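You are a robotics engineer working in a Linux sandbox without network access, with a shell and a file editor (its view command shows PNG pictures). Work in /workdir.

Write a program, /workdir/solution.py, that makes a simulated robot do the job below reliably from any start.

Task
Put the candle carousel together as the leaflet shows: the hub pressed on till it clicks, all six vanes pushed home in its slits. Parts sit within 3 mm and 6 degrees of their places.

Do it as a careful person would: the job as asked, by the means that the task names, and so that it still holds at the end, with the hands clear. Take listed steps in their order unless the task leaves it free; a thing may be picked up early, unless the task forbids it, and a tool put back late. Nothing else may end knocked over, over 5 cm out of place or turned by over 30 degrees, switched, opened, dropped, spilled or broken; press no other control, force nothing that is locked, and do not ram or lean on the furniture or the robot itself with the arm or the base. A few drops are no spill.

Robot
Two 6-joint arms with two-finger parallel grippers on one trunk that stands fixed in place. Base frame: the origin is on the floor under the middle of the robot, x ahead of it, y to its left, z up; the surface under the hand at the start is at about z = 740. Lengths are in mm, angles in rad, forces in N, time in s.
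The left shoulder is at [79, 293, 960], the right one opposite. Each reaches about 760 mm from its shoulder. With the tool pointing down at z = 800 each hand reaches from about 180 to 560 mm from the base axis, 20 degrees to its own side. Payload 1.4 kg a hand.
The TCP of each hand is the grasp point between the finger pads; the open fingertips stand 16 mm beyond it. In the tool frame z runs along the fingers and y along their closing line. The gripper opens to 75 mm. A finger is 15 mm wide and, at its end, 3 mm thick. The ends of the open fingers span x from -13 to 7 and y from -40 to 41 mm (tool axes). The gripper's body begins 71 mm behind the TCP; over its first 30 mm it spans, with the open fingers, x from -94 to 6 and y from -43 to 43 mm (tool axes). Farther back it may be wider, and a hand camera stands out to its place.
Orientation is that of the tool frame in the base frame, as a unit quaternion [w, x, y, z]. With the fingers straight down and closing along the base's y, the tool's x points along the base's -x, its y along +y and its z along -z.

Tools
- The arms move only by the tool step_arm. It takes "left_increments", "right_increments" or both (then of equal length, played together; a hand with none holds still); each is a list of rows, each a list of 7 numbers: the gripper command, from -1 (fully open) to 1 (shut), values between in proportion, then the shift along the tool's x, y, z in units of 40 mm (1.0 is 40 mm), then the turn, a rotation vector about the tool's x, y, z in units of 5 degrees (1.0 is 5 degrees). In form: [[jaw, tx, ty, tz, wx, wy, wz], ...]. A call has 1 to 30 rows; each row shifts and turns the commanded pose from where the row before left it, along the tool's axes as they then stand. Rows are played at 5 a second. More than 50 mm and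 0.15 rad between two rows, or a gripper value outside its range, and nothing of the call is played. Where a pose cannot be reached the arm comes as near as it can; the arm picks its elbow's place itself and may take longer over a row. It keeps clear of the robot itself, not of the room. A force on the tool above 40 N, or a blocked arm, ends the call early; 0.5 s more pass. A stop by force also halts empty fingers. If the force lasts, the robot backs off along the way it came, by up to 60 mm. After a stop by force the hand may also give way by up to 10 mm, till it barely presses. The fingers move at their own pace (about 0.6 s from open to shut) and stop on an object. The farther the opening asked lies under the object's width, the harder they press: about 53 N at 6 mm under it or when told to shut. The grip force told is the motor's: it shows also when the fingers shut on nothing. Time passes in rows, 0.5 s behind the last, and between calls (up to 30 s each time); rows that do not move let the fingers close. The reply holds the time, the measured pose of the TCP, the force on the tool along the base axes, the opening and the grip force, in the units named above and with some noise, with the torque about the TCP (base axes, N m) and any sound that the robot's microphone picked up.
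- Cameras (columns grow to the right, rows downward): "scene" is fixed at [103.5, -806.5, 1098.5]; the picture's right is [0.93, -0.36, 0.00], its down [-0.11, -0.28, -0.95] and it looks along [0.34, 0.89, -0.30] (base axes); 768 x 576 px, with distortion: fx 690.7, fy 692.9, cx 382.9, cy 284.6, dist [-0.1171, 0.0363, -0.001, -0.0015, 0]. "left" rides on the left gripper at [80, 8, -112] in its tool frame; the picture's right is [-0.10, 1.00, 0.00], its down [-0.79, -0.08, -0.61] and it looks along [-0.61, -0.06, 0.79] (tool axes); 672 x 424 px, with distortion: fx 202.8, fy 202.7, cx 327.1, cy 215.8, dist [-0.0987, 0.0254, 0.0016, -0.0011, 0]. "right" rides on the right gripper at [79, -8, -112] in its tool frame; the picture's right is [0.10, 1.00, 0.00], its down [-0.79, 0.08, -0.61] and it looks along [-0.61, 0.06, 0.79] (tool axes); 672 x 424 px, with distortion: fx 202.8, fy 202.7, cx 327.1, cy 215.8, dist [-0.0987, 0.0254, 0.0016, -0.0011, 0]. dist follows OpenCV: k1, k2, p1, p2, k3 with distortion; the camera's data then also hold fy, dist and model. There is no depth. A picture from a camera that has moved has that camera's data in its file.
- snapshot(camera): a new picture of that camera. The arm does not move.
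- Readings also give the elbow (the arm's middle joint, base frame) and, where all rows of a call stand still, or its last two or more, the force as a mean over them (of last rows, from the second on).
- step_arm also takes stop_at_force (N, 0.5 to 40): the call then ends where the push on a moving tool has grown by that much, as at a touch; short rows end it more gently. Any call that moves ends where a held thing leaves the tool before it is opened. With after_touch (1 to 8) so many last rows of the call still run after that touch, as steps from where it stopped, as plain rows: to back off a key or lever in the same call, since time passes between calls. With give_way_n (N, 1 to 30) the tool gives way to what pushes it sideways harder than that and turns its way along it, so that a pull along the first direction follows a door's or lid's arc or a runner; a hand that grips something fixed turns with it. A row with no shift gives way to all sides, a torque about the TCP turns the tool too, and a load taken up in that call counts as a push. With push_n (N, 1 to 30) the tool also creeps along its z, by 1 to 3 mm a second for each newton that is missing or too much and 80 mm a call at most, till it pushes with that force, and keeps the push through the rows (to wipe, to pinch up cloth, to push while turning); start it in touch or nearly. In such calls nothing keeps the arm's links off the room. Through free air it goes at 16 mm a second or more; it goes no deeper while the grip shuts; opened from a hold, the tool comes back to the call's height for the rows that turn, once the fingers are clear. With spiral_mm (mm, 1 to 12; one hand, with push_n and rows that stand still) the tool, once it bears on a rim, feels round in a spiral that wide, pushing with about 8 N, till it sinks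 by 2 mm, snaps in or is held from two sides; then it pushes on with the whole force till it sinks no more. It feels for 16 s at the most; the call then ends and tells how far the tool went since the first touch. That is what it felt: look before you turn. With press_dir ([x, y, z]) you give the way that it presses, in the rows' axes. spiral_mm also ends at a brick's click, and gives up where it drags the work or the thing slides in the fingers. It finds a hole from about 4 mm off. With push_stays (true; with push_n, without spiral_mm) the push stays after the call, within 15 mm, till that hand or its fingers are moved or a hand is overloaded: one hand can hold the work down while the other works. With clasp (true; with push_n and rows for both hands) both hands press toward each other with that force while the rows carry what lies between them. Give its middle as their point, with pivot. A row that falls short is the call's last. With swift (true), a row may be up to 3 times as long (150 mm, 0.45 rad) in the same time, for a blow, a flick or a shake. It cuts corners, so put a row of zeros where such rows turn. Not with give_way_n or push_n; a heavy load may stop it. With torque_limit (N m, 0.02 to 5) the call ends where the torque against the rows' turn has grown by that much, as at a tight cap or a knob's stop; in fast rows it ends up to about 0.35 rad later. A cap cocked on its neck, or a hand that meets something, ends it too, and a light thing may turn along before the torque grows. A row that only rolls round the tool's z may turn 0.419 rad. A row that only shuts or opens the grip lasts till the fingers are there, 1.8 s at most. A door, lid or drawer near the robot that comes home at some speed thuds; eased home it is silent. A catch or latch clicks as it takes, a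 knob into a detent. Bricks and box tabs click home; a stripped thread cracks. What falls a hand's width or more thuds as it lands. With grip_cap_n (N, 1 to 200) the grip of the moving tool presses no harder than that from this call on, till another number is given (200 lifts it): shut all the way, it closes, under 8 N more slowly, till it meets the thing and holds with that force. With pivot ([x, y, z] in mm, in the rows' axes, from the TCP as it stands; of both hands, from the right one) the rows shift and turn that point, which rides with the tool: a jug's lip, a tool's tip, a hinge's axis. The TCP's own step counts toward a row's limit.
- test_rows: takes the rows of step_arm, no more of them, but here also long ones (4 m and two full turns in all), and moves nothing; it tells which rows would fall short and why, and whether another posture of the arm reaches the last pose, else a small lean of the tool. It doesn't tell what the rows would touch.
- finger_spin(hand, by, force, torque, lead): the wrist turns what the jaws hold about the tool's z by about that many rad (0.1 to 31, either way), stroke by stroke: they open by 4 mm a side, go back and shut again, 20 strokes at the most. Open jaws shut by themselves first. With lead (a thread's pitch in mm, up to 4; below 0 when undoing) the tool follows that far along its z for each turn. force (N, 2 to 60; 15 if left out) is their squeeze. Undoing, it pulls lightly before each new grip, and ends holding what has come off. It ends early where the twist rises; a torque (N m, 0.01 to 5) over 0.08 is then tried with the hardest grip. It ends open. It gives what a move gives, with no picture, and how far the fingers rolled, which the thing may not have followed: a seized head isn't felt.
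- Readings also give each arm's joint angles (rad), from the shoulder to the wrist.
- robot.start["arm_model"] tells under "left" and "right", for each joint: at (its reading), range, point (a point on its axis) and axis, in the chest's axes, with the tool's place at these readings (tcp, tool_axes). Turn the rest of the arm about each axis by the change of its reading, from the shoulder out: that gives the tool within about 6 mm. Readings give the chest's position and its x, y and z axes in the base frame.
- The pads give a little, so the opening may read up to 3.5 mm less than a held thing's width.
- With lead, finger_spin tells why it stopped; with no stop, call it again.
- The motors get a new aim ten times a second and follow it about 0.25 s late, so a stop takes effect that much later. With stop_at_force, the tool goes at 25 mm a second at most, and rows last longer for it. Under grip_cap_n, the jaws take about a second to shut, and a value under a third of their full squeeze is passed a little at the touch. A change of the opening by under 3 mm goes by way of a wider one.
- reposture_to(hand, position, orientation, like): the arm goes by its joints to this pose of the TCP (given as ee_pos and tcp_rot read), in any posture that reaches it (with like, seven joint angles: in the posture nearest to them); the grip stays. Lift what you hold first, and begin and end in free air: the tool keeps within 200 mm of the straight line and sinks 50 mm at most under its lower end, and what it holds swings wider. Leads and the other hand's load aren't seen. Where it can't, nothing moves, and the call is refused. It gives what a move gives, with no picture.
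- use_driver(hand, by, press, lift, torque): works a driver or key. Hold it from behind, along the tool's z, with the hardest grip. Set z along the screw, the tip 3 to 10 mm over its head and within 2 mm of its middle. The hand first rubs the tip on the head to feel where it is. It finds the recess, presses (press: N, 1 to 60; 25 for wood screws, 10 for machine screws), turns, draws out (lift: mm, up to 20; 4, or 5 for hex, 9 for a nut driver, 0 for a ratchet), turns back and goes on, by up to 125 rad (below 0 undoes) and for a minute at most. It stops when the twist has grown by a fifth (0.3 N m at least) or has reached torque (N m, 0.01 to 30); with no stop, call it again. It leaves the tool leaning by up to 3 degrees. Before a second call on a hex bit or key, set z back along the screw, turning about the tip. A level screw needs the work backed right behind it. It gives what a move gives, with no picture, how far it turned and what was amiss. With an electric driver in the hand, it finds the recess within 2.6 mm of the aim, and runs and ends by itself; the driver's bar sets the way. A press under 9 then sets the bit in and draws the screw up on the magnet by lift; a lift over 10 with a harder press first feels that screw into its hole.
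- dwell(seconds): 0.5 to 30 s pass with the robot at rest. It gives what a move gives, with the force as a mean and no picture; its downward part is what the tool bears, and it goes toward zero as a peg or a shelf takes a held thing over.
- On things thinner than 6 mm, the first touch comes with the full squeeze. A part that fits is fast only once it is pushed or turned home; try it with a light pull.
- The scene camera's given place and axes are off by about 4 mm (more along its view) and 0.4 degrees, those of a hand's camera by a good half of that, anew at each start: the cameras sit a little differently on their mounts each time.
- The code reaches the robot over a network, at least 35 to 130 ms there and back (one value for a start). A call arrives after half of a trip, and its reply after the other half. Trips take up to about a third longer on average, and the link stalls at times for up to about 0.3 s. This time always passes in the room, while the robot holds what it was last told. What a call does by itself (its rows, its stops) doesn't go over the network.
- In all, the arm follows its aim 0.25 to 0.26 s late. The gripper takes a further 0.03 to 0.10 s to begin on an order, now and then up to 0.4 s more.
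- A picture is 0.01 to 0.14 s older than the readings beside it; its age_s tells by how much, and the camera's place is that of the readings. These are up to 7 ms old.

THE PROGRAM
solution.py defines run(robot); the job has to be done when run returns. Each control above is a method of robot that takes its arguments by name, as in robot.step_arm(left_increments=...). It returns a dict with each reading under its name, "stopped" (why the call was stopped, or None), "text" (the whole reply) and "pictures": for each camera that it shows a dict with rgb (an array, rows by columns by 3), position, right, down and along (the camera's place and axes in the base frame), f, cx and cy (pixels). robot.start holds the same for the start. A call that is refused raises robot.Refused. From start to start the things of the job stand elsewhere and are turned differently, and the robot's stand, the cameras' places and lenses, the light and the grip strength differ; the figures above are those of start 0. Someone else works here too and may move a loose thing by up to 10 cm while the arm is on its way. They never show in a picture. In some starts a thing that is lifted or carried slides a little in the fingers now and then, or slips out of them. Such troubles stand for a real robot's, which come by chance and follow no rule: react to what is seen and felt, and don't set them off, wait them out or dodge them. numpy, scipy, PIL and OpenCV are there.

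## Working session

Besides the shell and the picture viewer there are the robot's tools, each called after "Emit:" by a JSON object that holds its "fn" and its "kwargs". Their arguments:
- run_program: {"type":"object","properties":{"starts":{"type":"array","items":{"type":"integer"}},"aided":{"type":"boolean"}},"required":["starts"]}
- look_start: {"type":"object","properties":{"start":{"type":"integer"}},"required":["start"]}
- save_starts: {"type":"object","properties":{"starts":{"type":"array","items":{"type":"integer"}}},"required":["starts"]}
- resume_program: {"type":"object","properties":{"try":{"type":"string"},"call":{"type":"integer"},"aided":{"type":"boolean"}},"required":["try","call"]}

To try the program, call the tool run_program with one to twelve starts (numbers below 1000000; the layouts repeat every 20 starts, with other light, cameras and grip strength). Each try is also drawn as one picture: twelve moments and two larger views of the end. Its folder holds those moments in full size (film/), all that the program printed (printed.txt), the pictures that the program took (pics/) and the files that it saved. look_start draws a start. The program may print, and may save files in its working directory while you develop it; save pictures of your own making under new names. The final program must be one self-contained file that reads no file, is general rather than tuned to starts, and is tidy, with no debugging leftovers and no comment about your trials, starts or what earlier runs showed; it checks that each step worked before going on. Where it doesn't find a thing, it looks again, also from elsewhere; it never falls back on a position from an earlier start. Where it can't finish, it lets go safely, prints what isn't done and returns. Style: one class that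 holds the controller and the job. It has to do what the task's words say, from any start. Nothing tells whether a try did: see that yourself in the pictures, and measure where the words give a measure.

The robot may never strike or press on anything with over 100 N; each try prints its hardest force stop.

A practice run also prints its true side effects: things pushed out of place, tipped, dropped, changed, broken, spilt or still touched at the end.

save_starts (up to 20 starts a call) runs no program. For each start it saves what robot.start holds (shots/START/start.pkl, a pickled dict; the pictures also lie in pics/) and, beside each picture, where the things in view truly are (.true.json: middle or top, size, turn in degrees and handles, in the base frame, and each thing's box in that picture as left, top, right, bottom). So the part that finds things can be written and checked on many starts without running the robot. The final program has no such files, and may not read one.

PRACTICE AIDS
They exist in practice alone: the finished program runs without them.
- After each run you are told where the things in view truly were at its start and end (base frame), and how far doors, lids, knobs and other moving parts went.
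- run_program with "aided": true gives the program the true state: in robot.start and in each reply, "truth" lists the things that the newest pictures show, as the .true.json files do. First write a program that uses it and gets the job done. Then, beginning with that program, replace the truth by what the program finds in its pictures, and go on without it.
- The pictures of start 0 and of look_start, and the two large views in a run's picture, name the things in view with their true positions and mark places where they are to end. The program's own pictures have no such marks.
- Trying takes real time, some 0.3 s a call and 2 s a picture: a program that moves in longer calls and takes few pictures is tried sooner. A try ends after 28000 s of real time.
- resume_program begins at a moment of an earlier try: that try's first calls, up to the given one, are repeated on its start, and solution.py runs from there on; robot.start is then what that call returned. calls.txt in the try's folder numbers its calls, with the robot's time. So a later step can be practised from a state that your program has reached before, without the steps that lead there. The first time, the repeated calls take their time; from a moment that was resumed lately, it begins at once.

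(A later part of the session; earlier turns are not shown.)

Emit:
{"fn": "run_program", "kwargs": {"starts": [148,149,150,151,152,153,154,155,156,157,158,159], "aided": true}}

```text
start 148: the program ran to its end; ended at 1627 s after 1061 calls; force stops 0; side effects: none; picture: runs/021_start148/film.png
truly, at the start (base frame, mm): carousel base middle [402.0, 20.0, 758.0], turned -102.0 degrees; tree spindle middle [434.0, 331.0, 834.0], turned -70.0 degrees; carousel arch middle [522.0, 321.0, 824.0], turned -70.0 degrees; finial middle [371.0, 208.0, 773.0], turned -70.0 degrees; small candle middle [333.0, 317.0, 780.0], turned -70.0 degrees; small candle middle [352.0, 263.0, 780.0], turned -70.0 degrees; carousel vane middle [391.0, -172.0, 762.0], turned -110.0 degrees; carousel vane middle [348.0, -272.0, 762.0], turned -113.0 degrees; carousel vane middle [449.0, -196.0, 762.0], turned -112.0 degrees; carousel vane middle [410.0, -297.0, 762.0], turned -109.0 degrees; carousel vane middle [507.0, -219.0, 762.0], turned -114.0 degrees; carousel vane middle [468.0, -320.0, 762.0], turned -111.0 degrees; slotted hub middle [450.0, 242.0, 774.0], turned -70.0 degrees; vane rest middle [428.0, -248.0, 750.0], turned -112.0 degrees; carousel parts block middle [433.0, 289.0, 751.0], turned -70.0 degrees
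truly, at the end (base frame, mm): carousel base middle [402.0, 20.0, 758.0], turned -102.0 degrees; tree spindle middle [403.0, 20.0, 835.0], turned 129.0 degrees; carousel arch middle [402.0, 20.0, 824.0], turned -102.0 degrees; finial middle [403.0, 20.0, 946.0], turned -51.0 degrees; small candle middle [340.0, 33.0, 794.0], turned -72.0 degrees; small candle middle [464.0, 7.0, 794.0], turned -138.0 degrees; carousel vane middle [370.0, 65.0, 918.0], turned 125.0 degrees; carousel vane middle [436.0, -24.0, 918.0], turned -54.0 degrees; carousel vane middle [424.0, 70.0, 919.0], turned 66.0 degrees; carousel vane middle [382.0, -29.0, 919.0], turned -114.0 degrees; carousel vane middle [458.0, 26.0, 918.0], turned 5.0 degrees; carousel vane middle [350.0, 11.0, 921.0], turned -169.0 degrees; slotted hub middle [403.0, 20.0, 923.0], turned 129.0 degrees; carousel parts block middle [433.0, 289.0, 751.0], turned -70.0 degrees; vane rest middle [430.0, -248.0, 750.0], turned -112.0 degrees
Not done: vane 1, vane 2, vane 3, vane 4, vane 5, vane 6.
calls 1061 sim 1626.7 real 1725

start 149: the program ran to its end; ended at 1529 s after 993 calls; force stops 0; side effects: none; picture: runs/021_start149/film.png
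truly, at the start (base frame, mm): carousel base middle [391.0, 34.0, 758.0], turned -100.0 degrees; tree spindle middle [404.0, 350.0, 834.0], turned -57.0 degrees; carousel arch middle [493.0, 361.0, 824.0], turned -57.0 degrees; finial middle [372.0, 216.0, 773.0], turned -57.0 degrees; small candle middle [309.0, 312.0, 780.0], turned -57.0 degrees; small candle middle [340.0, 265.0, 780.0], turned -57.0 degrees; carousel vane middle [407.0, -181.0, 762.0], turned -95.0 degrees; carousel vane middle [391.0, -288.0, 762.0], turned -98.0 degrees; carousel vane middle [469.0, -189.0, 762.0], turned -97.0 degrees; carousel vane middle [457.0, -297.0, 762.0], turned -94.0 degrees; carousel vane middle [531.0, -197.0, 762.0], turned -99.0 degrees; carousel vane middle [519.0, -305.0, 762.0], turned -96.0 degrees; slotted hub middle [441.0, 267.0, 774.0], turned -57.0 degrees; vane rest middle [462.0, -245.0, 750.0], turned -97.0 degrees; carousel parts block middle [413.0, 309.0, 751.0], turned -57.0 degrees; candle carousel leaflet middle [702.0, 166.0, 873.0], turned -93.0 degrees
truly, at the end (base frame, mm): carousel base middle [391.0, 34.0, 758.0], turned -100.0 degrees; tree spindle middle [395.0, 34.0, 835.0], turned 141.0 degrees; carousel arch middle [394.0, 34.0, 824.0], turned -100.0 degrees; finial middle [401.0, 33.0, 946.0], turned -40.0 degrees; small candle middle [328.0, 45.0, 794.0], turned -44.0 degrees; small candle middle [454.0, 22.0, 794.0], turned -121.0 degrees; carousel vane middle [358.0, 70.0, 920.0], turned 137.0 degrees; carousel vane middle [442.0, -3.0, 915.0], turned -40.0 degrees; carousel vane middle [410.0, 86.0, 918.0], turned 78.0 degrees; carousel vane middle [389.0, -21.0, 919.0], turned -102.0 degrees; carousel vane middle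 [451.0, 50.0, 916.0], turned 17.0 degrees; carousel vane middle [349.0, 14.0, 922.0], turned -159.0 degrees; slotted hub middle [399.0, 33.0, 923.0], turned -159.0 degrees; carousel parts block middle [413.0, 309.0, 751.0], turned -57.0 degrees; vane rest middle [464.0, -246.0, 750.0], turned -97.0 degrees
Not done: spindle, vane 1, vane 2, vane 3, vane 4, vane 5, vane 6.
calls 993 sim 1528.8 real 1670

start 150: the program ran to its end; ended at 1617 s after 1051 calls; force stops 0; side effects: none; picture: runs/021_start150/film.png
truly, at the start (base frame, mm): carousel base middle [464.0, 46.0, 758.0], turned -80.0 degrees; tree spindle middle [517.0, 333.0, 834.0], turned -106.0 degrees; carousel arch middle [583.0, 273.0, 824.0], turned -106.0 degrees; finial middle [395.0, 269.0, 773.0], turned -106.0 degrees; small candle middle [426.0, 379.0, 780.0], turned -106.0 degrees; small candle middle [410.0, 325.0, 780.0], turned -106.0 degrees; carousel vane middle [306.0, -152.0, 762.0], turned -104.0 degrees; carousel vane middle [275.0, -256.0, 762.0], turned -107.0 degrees; carousel vane middle [367.0, -169.0, 762.0], turned -106.0 degrees; carousel vane middle [340.0, -274.0, 762.0], turned -103.0 degrees; carousel vane middle [427.0, -186.0, 762.0], turned -108.0 degrees; carousel vane middle [400.0, -291.0, 762.0], turned -105.0 degrees; slotted hub middle [478.0, 250.0, 774.0], turned -106.0 degrees; vane rest middle [351.0, -223.0, 750.0], turned -106.0 degrees; carousel parts block middle [491.0, 299.0, 751.0], turned -106.0 degrees; candle carousel leaflet middle [706.0, -81.0, 873.0], turned -90.0 degrees
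truly, at the end (base frame, mm): carousel base middle [464.0, 46.0, 758.0], turned -80.0 degrees; tree spindle middle [468.0, 47.0, 835.0], turned -6.0 degrees; carousel arch middle [467.0, 46.0, 824.0], turned -80.0 degrees; finial middle [473.0, 48.0, 946.0], turned -96.0 degrees; small candle middle [401.0, 34.0, 794.0], turned 161.0 degrees; small candle middle [527.0, 57.0, 794.0], turned 165.0 degrees; carousel vane middle [506.0, 90.0, 916.0], turned 50.0 degrees; carousel vane middle [440.0, 5.0, 922.0], turned -126.0 degrees; carousel vane middle [525.0, 40.0, 916.0], turned -9.0 degrees; carousel vane middle [418.0, 53.0, 923.0], turned 175.0 degrees; carousel vane middle [492.0, -2.0, 919.0], turned -68.0 degrees; carousel vane middle [452.0, 98.0, 919.0], turned 110.0 degrees; slotted hub middle [472.0, 48.0, 923.0], turned -67.0 degrees; vane rest middle [354.0, -223.0, 750.0], turned -106.0 degrees; carousel parts block middle [491.0, 298.0, 751.0], turned -105.0 degrees
Not done: spindle, vane 1, vane 3, vane 4, vane 6.
calls 1051 sim 1617.1 real 1848

start 151: the program ran to its end; ended at 1596 s after 1011 calls; force stops 0; side effects: none; picture: runs/021_start151/film.png
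truly, at the start (base frame, mm): carousel base middle [384.0, 45.0, 758.0], turned -92.0 degrees; tree spindle middle [454.0, 332.0, 834.0], turned -124.0 degrees; carousel arch middle [498.0, 255.0, 824.0], turned -124.0 degrees; finial middle [318.0, 309.0, 773.0], turned -124.0 degrees; small candle middle [382.0, 405.0, 780.0], turned -124.0 degrees; small candle middle [350.0, 357.0, 780.0], turned -124.0 degrees; carousel vane middle [326.0, -173.0, 762.0], turned -103.0 degrees; carousel vane middle [295.0, -277.0, 762.0], turned -106.0 degrees; carousel vane middle [386.0, -189.0, 762.0], turned -105.0 degrees; carousel vane middle [360.0, -294.0, 762.0], turned -102.0 degrees; carousel vane middle [446.0, -205.0, 762.0], turned -107.0 degrees; carousel vane middle [420.0, -310.0, 762.0], turned -104.0 degrees; slotted hub middle [392.0, 266.0, 774.0], turned -124.0 degrees; vane rest middle [371.0, -244.0, 750.0], turned -105.0 degrees; carousel parts block middle [419.0, 308.0, 751.0], turned -124.0 degrees
truly, at the end (base frame, mm): carousel base middle [385.0, 44.0, 758.0], turned -91.0 degrees; tree spindle middle [387.0, 44.0, 835.0], turned 64.0 degrees; carousel arch middle [387.0, 44.0, 824.0], turned 89.0 degrees; finial middle [391.0, 45.0, 946.0], turned -116.0 degrees; small candle middle [321.0, 45.0, 794.0], turned -152.0 degrees; small candle middle [449.0, 43.0, 794.0], turned 75.0 degrees; carousel vane middle [361.0, 90.0, 919.0], turned 121.0 degrees; carousel vane middle [420.0, -1.0, 918.0], turned -58.0 degrees; carousel vane middle [416.0, 93.0, 917.0], turned 61.0 degrees; carousel vane middle [368.0, -3.0, 921.0], turned -114.0 degrees; carousel vane middle [444.0, 47.0, 917.0], turned 1.0 degrees; carousel vane middle [337.0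, 40.0, 922.0], turned -174.0 degrees; slotted hub middle [390.0, 45.0, 923.0], turned 4.0 degrees; vane rest middle [372.0, -244.0, 750.0], turned -105.0 degrees; carousel parts block middle [419.0, 308.0, 751.0], turned -124.0 degrees
Not done: spindle, vane 1, vane 2, vane 3, vane 4, vane 5, vane 6.
calls 1011 sim 1596.0 real 1702

start 152: the program ran to its end; ended at 1576 s after 1029 calls; force stops 0; side effects: none; picture: runs/021_start152/film.png
truly, at the start (base frame, mm): carousel base middle [435.0, 67.0, 758.0], turned -94.0 degrees; tree spindle middle [423.0, 350.0, 834.0], turned -116.0 degrees; carousel arch middle [477.0, 278.0, 824.0], turned -116.0 degrees; finial middle [292.0, 309.0, 773.0], turned -116.0 degrees; small candle middle [343.0, 412.0, 780.0], turned -116.0 degrees; small candle middle [317.0, 361.0, 780.0], turned -116.0 degrees; carousel vane middle [353.0, -216.0, 762.0], turned -59.0 degrees; carousel vane middle [404.0, -311.0, 762.0], turned -62.0 degrees; carousel vane middle [408.0, -186.0, 762.0], turned -61.0 degrees; carousel vane middle [462.0, -279.0, 762.0], turned -58.0 degrees; carousel vane middle [463.0, -155.0, 762.0], turned -63.0 degrees; carousel vane middle [517.0, -248.0, 762.0], turned -60.0 degrees; slotted hub middle [370.0, 276.0, 774.0], turned -116.0 degrees; carousel parts block middle [392.0, 321.0, 751.0], turned -116.0 degrees; vane rest middle [436.0, -235.0, 750.0], turned -61.0 degrees
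truly, at the end (base frame, mm): carousel base middle [436.0, 67.0, 758.0], turned -94.0 degrees; tree spindle middle [439.0, 67.0, 835.0], turned 61.0 degrees; carousel arch middle [439.0, 67.0, 824.0], turned 86.0 degrees; finial middle [444.0, 67.0, 946.0], turned -164.0 degrees; small candle middle [372.0, 71.0, 794.0], turned 141.0 degrees; small candle middle [500.0, 63.0, 794.0], turned 77.0 degrees; carousel vane middle [417.0, 116.0, 919.0], turned 117.0 degrees; carousel vane middle [470.0, 20.0, 918.0], turned -60.0 degrees; carousel vane middle [471.0, 113.0, 917.0], turned 58.0 degrees; carousel vane middle [418.0, 21.0, 921.0], turned -118.0 degrees; carousel vane middle [497.0, 66.0, 916.0], turned -3.0 degrees; carousel vane middle [390.0, 66.0, 922.0], turned -178.0 degrees; slotted hub middle [443.0, 67.0, 923.0], turned 121.0 degrees; carousel parts block middle [392.0, 321.0, 751.0], turned -116.0 degrees; vane rest middle [436.0, -235.0, 750.0], turned -61.0 degrees
Not done: spindle, vane 1, vane 4.
calls 1029 sim 1576.4 real 1849

start 153: the program ran to its end; ended at 1413 s after 937 calls; force stops 1, the hardest at 40 N; side effects: none; picture: runs/021_start153/film.png
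truly, at the start (base frame, mm): carousel base middle [432.0, 20.0, 758.0], turned -77.0 degrees; tree spindle middle [502.0, 273.0, 834.0], turned -92.0 degrees; carousel arch middle [581.0, 231.0, 824.0], turned -92.0 degrees; finial middle [399.0, 182.0, 773.0], turned -92.0 degrees; small candle middle [403.0, 296.0, 780.0], turned -92.0 degrees; small candle middle [401.0, 239.0, 780.0], turned -92.0 degrees; carousel vane middle [475.0, -169.0, 762.0], turned -123.0 degrees; carousel vane middle [412.0, -257.0, 762.0], turned -126.0 degrees; carousel vane middle [527.0, -205.0, 762.0], turned -125.0 degrees; carousel vane middle [467.0, -295.0, 762.0], turned -122.0 degrees; carousel vane middle [578.0, -241.0, 762.0], turned -127.0 degrees; carousel vane middle [519.0, -331.0, 762.0], turned -124.0 degrees; slotted hub middle [484.0, 184.0, 774.0], turned -92.0 degrees; carousel parts block middle [486.0, 234.0, 751.0], turned -92.0 degrees; vane rest middle [495.0, -252.0, 750.0], turned -125.0 degrees; candle carousel leaflet middle [738.0, 140.0, 873.0], turned -90.0 degrees
truly, at the end (base frame, mm): carousel base middle [432.0, 20.0, 758.0], turned -77.0 degrees; tree spindle middle [435.0, 21.0, 835.0], turned 126.0 degrees; carousel arch middle [435.0, 21.0, 824.0], turned -77.0 degrees; finial middle [440.0, 22.0, 946.0], turned -70.0 degrees; small candle middle [369.0, 6.0, 794.0], turned -102.0 degrees; small candle middle [494.0, 34.0, 794.0], turned 178.0 degrees; carousel vane middle [408.0, 68.0, 919.0], turned 123.0 degrees; carousel vane middle [470.0, -22.0, 918.0], turned -56.0 degrees; carousel vane middle [464.0, 73.0, 915.0], turned 62.0 degrees; carousel vane middle [419.0, -27.0, 922.0], turned -112.0 degrees; carousel vane middle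 [495.0, 27.0, 915.0], turned 4.0 degrees; carousel vane middle [386.0, 16.0, 922.0], turned -172.0 degrees; slotted hub middle [439.0, 22.0, 923.0], turned 127.0 degrees; vane rest middle [495.0, -252.0, 750.0], turned -125.0 degrees; carousel parts block middle [486.0, 234.0, 751.0], turned -92.0 degrees
Looking again: the left hand cannot reach that far.
Looking again: a move was stopped: stopped in row 4 (left hand): the force on the tool passed its limit at 40 N (the readings are from after the stop); the commanded pose is now the measured one.
Looking again: the hub is not where it was.
Not done: spindle, vane 1, vane 2, vane 3, vane 4, vane 5, vane 6.
calls 937 sim 1413.0 real 1582

start 154: the program ran to its end; ended at 1627 s after 1091 calls; force stops 1, the hardest at 40 N; side effects: none; picture: runs/021_start154/film.png
truly, at the start (base frame, mm): carousel base middle [435.0, 61.0, 758.0], turned -88.0 degrees; tree spindle middle [471.0, 337.0, 834.0], turned -111.0 degrees; carousel arch middle [532.0, 271.0, 824.0], turned -111.0 degrees; finial middle [344.0, 284.0, 773.0], turned -111.0 degrees; small candle middle [384.0, 391.0, 780.0], turned -111.0 degrees; small candle middle [364.0, 338.0, 780.0], turned -111.0 degrees; carousel vane middle [436.0, -133.0, 762.0], turned -78.0 degrees; carousel vane middle [454.0, -240.0, 762.0], turned -81.0 degrees; carousel vane middle [498.0, -122.0, 762.0], turned -80.0 degrees; carousel vane middle [519.0, -227.0, 762.0], turned -77.0 degrees; carousel vane middle [559.0, -110.0, 762.0], turned -82.0 degrees; carousel vane middle [581.0, -216.0, 762.0], turned -79.0 degrees; slotted hub middle [425.0, 258.0, 774.0], turned -111.0 degrees; carousel parts block middle [443.0, 305.0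, 751.0], turned -111.0 degrees; vane rest middle [508.0, -177.0, 750.0], turned -80.0 degrees
truly, at the end (base frame, mm): carousel base middle [435.0, 61.0, 758.0], turned -88.0 degrees; tree spindle middle [439.0, 61.0, 835.0], turned 53.0 degrees; carousel arch middle [438.0, 61.0, 824.0], turned 92.0 degrees; finial middle [444.0, 62.0, 946.0], turned -95.0 degrees; small candle middle [371.0, 58.0, 794.0], turned 161.0 degrees; small candle middle [499.0, 62.0, 794.0], turned 102.0 degrees; carousel vane middle [424.0, 111.0, 919.0], turned 110.0 degrees; carousel vane middle [465.0, 10.0, 918.0], turned -67.0 degrees; carousel vane middle [478.0, 103.0, 916.0], turned 49.0 degrees; carousel vane middle [411.0, 18.0, 922.0], turned -126.0 degrees; carousel vane middle [497.0, 55.0, 917.0], turned -6.0 degrees; carousel vane middle [389.0, 68.0, 922.0], turned 174.0 degrees; slotted hub middle [443.0, 61.0, 923.0], turned 53.0 degrees; carousel parts block middle [443.0, 305.0, 751.0], turned -111.0 degrees; vane rest middle [508.0, -177.0, 750.0], turned -80.0 degrees
Looking again: a move was stopped: stopped in row 1 (left hand): the force on the tool passed its limit at 40 N (the readings are from after the stop); the commanded pose is now the measured one.
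Not done: spindle, vane 1, vane 2, vane 3, vane 4, vane 5, vane 6.
calls 1091 sim 1626.5 real 1764

start 155: the program ran to its end; ended at 1598 s after 1049 calls; force stops 0; side effects: none; picture: runs/021_start155/film.png
truly, at the start (base frame, mm): carousel base middle [428.0, 36.0, 758.0], turned -102.0 degrees; tree spindle middle [447.0, 294.0, 834.0], turned -98.0 degrees; carousel arch middle [521.0, 244.0, 824.0], turned -98.0 degrees; finial middle [336.0, 213.0, 773.0], turned -98.0 degrees; small candle middle [351.0, 327.0, 780.0], turned -98.0 degrees; small candle middle [343.0, 271.0, 780.0], turned -98.0 degrees; carousel vane middle [341.0, -150.0, 762.0], turned -107.0 degrees; carousel vane middle [303.0, -251.0, 762.0], turned -110.0 degrees; carousel vane middle [400.0, -170.0, 762.0], turned -109.0 degrees; carousel vane middle [366.0, -273.0, 762.0], turned -106.0 degrees; carousel vane middle [459.0, -191.0, 762.0], turned -111.0 degrees; carousel vane middle [425.0, -294.0, 762.0], turned -108.0 degrees; slotted hub middle [421.0, 207.0, 774.0], turned -98.0 degrees; carousel parts block middle [427.0, 256.0, 751.0], turned -98.0 degrees; vane rest middle [381.0, -224.0, 750.0], turned -109.0 degrees
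truly, at the end (base frame, mm): carousel base middle [429.0, 36.0, 758.0], turned -102.0 degrees; tree spindle middle [433.0, 35.0, 835.0], turned 65.0 degrees; carousel arch middle [432.0, 35.0, 824.0], turned 78.0 degrees; finial middle [438.0, 33.0, 946.0], turned -71.0 degrees; small candle middle [366.0, 48.0, 794.0], turned 158.0 degrees; small candle middle [492.0, 23.0, 794.0], turned -152.0 degrees; carousel vane middle [407.0, 80.0, 920.0], turned 123.0 degrees; carousel vane middle [467.0, -11.0, 916.0], turned -57.0 degrees; carousel vane middle [461.0, 82.0, 918.0], turned 64.0 degrees; carousel vane middle [415.0, -15.0, 920.0], turned -114.0 degrees; carousel vane middle [491.0, 38.0, 915.0], turned 3.0 degrees; carousel vane middle [384.0, 28.0, 923.0], turned -174.0 degrees; slotted hub middle [437.0, 34.0, 923.0], turned 65.0 degrees; vane rest middle [383.0, -224.0, 750.0], turned -109.0 degrees; carousel parts block middle [427.0, 256.0, 751.0], turned -98.0 degrees
Not done: spindle, vane 1, vane 3, vane 4, vane 6.
calls 1049 sim 1597.8 real 1773

start 156: the program ran to its end; ended at 1433 s after 928 calls; force stops 0; side effects: none; picture: runs/021_start156/film.png
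truly, at the start (base frame, mm): carousel base middle [394.0, 53.0, 758.0], turned -80.0 degrees; tree spindle middle [516.0, 322.0, 834.0], turned -101.0 degrees; carousel arch middle [587.0, 268.0, 824.0], turned -101.0 degrees; finial middle [400.0, 248.0, 773.0], turned -101.0 degrees; small candle middle [422.0, 361.0, 780.0], turned -101.0 degrees; small candle middle [411.0, 305.0, 780.0], turned -101.0 degrees; carousel vane middle [321.0, -211.0, 762.0], turned -79.0 degrees; carousel vane middle [336.0, -318.0, 762.0], turned -82.0 degrees; carousel vane middle [383.0, -202.0, 762.0], turned -81.0 degrees; carousel vane middle [402.0, -308.0, 762.0], turned -78.0 degrees; carousel vane middle [445.0, -192.0, 762.0], turned -83.0 degrees; carousel vane middle [464.0, -299.0, 762.0], turned -80.0 degrees; slotted hub middle [484.0, 237.0, 774.0], turned -101.0 degrees; vane rest middle [392.0, -257.0, 750.0], turned -81.0 degrees; carousel parts block middle [494.0, 286.0, 751.0], turned -101.0 degrees
truly, at the end (base frame, mm): carousel base middle [395.0, 53.0, 758.0], turned -80.0 degrees; tree spindle middle [398.0, 54.0, 835.0], turned 62.0 degrees; carousel arch middle [398.0, 54.0, 824.0], turned -80.0 degrees; finial middle [403.0, 55.0, 946.0], turned -88.0 degrees; small candle middle [332.0, 42.0, 794.0], turned -144.0 degrees; small candle middle [458.0, 65.0, 794.0], turned 140.0 degrees; carousel vane middle [375.0, 103.0, 919.0], turned 118.0 degrees; carousel vane middle [430.0, 9.0, 919.0], turned -58.0 degrees; carousel vane middle [429.0, 101.0, 917.0], turned 59.0 degrees; carousel vane middle [377.0, 8.0, 921.0], turned -118.0 degrees; carousel vane middle [457.0, 54.0, 915.0], turned -2.0 degrees; carousel vane middle [349.0, 54.0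, 922.0], turned -178.0 degrees; slotted hub middle [402.0, 55.0, 923.0], turned 62.0 degrees; vane rest middle [392.0, -257.0, 750.0], turned -81.0 degrees; carousel parts block middle [494.0, 286.0, 751.0], turned -101.0 degrees
Not done: spindle, vane 1, vane 3, vane 4, vane 6.
calls 928 sim 1433.2 real 1562

start 157: the program ran to its end; ended at 1603 s after 985 calls; force stops 0; side effects: none; picture: runs/021_start157/film.png
truly, at the start (base frame, mm): carousel base middle [430.0, 8.0, 758.0], turned -90.0 degrees; tree spindle middle [497.0, 301.0, 834.0], turned -73.0 degrees; carousel arch middle [585.0, 286.0, 824.0], turned -73.0 degrees; finial middle [428.0, 181.0, 773.0], turned -73.0 degrees; small candle middle [395.0, 291.0, 780.0], turned -73.0 degrees; small candle middle [412.0, 237.0, 780.0], turned -73.0 degrees; carousel vane middle [455.0, -184.0, 762.0], turned -81.0 degrees; carousel vane middle [466.0, -291.0, 762.0], turned -84.0 degrees; carousel vane middle [517.0, -176.0, 762.0], turned -83.0 degrees; carousel vane middle [532.0, -283.0, 762.0], turned -80.0 degrees; carousel vane middle [579.0, -168.0, 762.0], turned -85.0 degrees; carousel vane middle [594.0, -275.0, 762.0], turned -82.0 degrees; slotted hub middle [508.0, 211.0, 774.0], turned -73.0 degrees; carousel parts block middle [494.0, 259.0, 751.0], turned -73.0 degrees; vane rest middle [524.0, -232.0, 750.0], turned -83.0 degrees
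truly, at the end (base frame, mm): carousel base middle [430.0, 8.0, 758.0], turned -90.0 degrees; tree spindle middle [434.0, 8.0, 835.0], turned 122.0 degrees; carousel arch middle [433.0, 8.0, 824.0], turned -90.0 degrees; finial middle [439.0, 9.0, 946.0], turned -57.0 degrees; small candle middle [366.0, 8.0, 794.0], turned -75.0 degrees; small candle middle [493.0, 8.0, 794.0], turned 166.0 degrees; carousel vane middle [410.0, 57.0, 918.0], turned 119.0 degrees; carousel vane middle [470.0, -35.0, 921.0], turned -52.0 degrees; carousel vane middle [464.0, 55.0, 917.0], turned 61.0 degrees; carousel vane middle [414.0, -39.0, 921.0], turned -117.0 degrees; carousel vane middle [493.0, 12.0, 917.0], turned 5.0 degrees; carousel vane middle [385.0, 6.0, 923.0], turned -177.0 degrees; slotted hub middle [438.0, 8.0, 923.0], turned -178.0 degrees; carousel parts block middle [494.0, 259.0, 751.0], turned -73.0 degrees; vane rest middle [526.0, -232.0, 750.0], turned -83.0 degrees
Not done: spindle, vane 1, vane 3, vane 4, vane 6.
calls 985 sim 1602.7 real 1749

start 158: the program ran to its end; ended at 1593 s after 1097 calls; force stops 0; side effects: none; picture: runs/021_start158/film.png
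truly, at the start (base frame, mm): carousel base middle [471.0, 61.0, 758.0], turned -97.0 degrees; tree spindle middle [502.0, 315.0, 834.0], turned -92.0 degrees; carousel arch middle [581.0, 272.0, 824.0], turned -92.0 degrees; finial middle [399.0, 223.0, 773.0], turned -92.0 degrees; small candle middle [403.0, 338.0, 780.0], turned -92.0 degrees; small candle middle [401.0, 281.0, 780.0], turned -92.0 degrees; carousel vane middle [353.0, -177.0, 762.0], turned -81.0 degrees; carousel vane middle [364.0, -285.0, 762.0], turned -84.0 degrees; carousel vane middle [415.0, -170.0, 762.0], turned -83.0 degrees; carousel vane middle [431.0, -277.0, 762.0], turned -80.0 degrees; carousel vane middle [477.0, -162.0, 762.0], turned -85.0 degrees; carousel vane middle [493.0, -269.0, 762.0], turned -82.0 degrees; slotted hub middle [484.0, 225.0, 774.0], turned -92.0 degrees; vane rest middle [422.0, -226.0, 750.0], turned -83.0 degrees; carousel parts block middle [486.0, 275.0, 751.0], turned -92.0 degrees
truly, at the end (base frame, mm): carousel base middle [472.0, 61.0, 758.0], turned -97.0 degrees; tree spindle middle [476.0, 61.0, 835.0], turned 110.0 degrees; carousel arch middle [475.0, 61.0, 824.0], turned -97.0 degrees; finial middle [481.0, 60.0, 946.0], turned -71.0 degrees; small candle middle [409.0, 69.0, 794.0], turned -109.0 degrees; small candle middle [535.0, 53.0, 794.0], turned 174.0 degrees; carousel vane middle [463.0, 112.0, 920.0], turned 107.0 degrees; carousel vane middle [498.0, 8.0, 917.0], turned -71.0 degrees; carousel vane middle [515.0, 101.0, 917.0], turned 47.0 degrees; carousel vane middle [446.0, 19.0, 922.0], turned -128.0 degrees; carousel vane middle [533.0, 49.0, 916.0], turned -13.0 degrees; carousel vane middle [427.0, 69.0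, 923.0], turned 172.0 degrees; slotted hub middle [480.0, 61.0, 923.0], turned 110.0 degrees; vane rest middle [423.0, -225.0, 750.0], turned -83.0 degrees; carousel parts block middle [486.0, 276.0, 751.0], turned -92.0 degrees
Not done: spindle, vane 1, vane 2, vane 3, vane 4, vane 5, vane 6.
calls 1097 sim 1592.8 real 1883

start 159: the program ran to its end; ended at 1606 s after 1046 calls; force stops 0; side effects: none; picture: runs/021_start159/film.png
truly, at the start (base frame, mm): carousel base middle [446.0, 19.0, 758.0], turned -81.0 degrees; tree spindle middle [414.0, 322.0, 834.0], turned -124.0 degrees; carousel arch middle [458.0, 245.0, 824.0], turned -124.0 degrees; finial middle [278.0, 299.0, 773.0], turned -124.0 degrees; small candle middle [342.0, 395.0, 780.0], turned -124.0 degrees; small candle middle [310.0, 347.0, 780.0], turned -124.0 degrees; carousel vane middle [361.0, -227.0, 762.0], turned -67.0 degrees; carousel vane middle [399.0, -329.0, 762.0], turned -70.0 degrees; carousel vane middle [420.0, -205.0, 762.0], turned -69.0 degrees; carousel vane middle [461.0, -304.0, 762.0], turned -66.0 degrees; carousel vane middle [478.0, -182.0, 762.0], turned -71.0 degrees; carousel vane middle [519.0, -282.0, 762.0], turned -68.0 degrees; slotted hub middle [351.0, 256.0, 774.0], turned -124.0 degrees; carousel parts block middle [379.0, 298.0, 751.0], turned -124.0 degrees; vane rest middle [440.0, -257.0, 750.0], turned -69.0 degrees; candle carousel leaflet middle [709.0, 23.0, 873.0], turned -97.0 degrees
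truly, at the end (base frame, mm): carousel base middle [446.0, 19.0, 758.0], turned -81.0 degrees; tree spindle middle [450.0, 20.0, 835.0], turned 55.0 degrees; carousel arch middle [449.0, 19.0, 824.0], turned 100.0 degrees; finial middle [455.0, 21.0, 946.0], turned -65.0 degrees; small candle middle [384.0, 8.0, 794.0], turned 160.0 degrees; small candle middle [510.0, 30.0, 794.0], turned 69.0 degrees; carousel vane middle [433.0, 71.0, 918.0], turned 111.0 degrees; carousel vane middle [475.0, -29.0, 918.0], turned -67.0 degrees; carousel vane middle [486.0, 63.0, 917.0], turned 51.0 degrees; carousel vane middle [423.0, -23.0, 922.0], turned -125.0 degrees; carousel vane middle [507.0, 17.0, 918.0], turned -3.0 degrees; carousel vane middle [401.0, 25.0, 922.0], turned 175.0 degrees; slotted hub middle [454.0, 20.0, 923.0], turned -6.0 degrees; carousel parts block middle [379.0, 298.0, 751.0], turned -124.0 degrees; vane rest middle [441.0, -257.0, 750.0], turned -69.0 degrees
Not done: spindle, vane 1, vane 4.
calls 1046 sim 1605.7 real 1890
```

```bash
cd /workdir; ls; ls runs | tail -20; wc -l src/*.py
```

```text
dev
pics
runs
shots
solution.py
src
start0
v
020_start140
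020_start141
020_start142
020_start143
020_start144
020_start145
020_start146
020_start147
021_start148
021_start149
021_start150
021_start151
021_start152
021_start153
021_start154
021_start155
021_start156
021_start157
021_start158
021_start159
  281 src/1_geometry.py
  180 src/2_vision.py
   83 src/3_kit.py
  316 src/4_state.py
  200 src/5_move.py
  490 src/6_job.py
 1550 total
```

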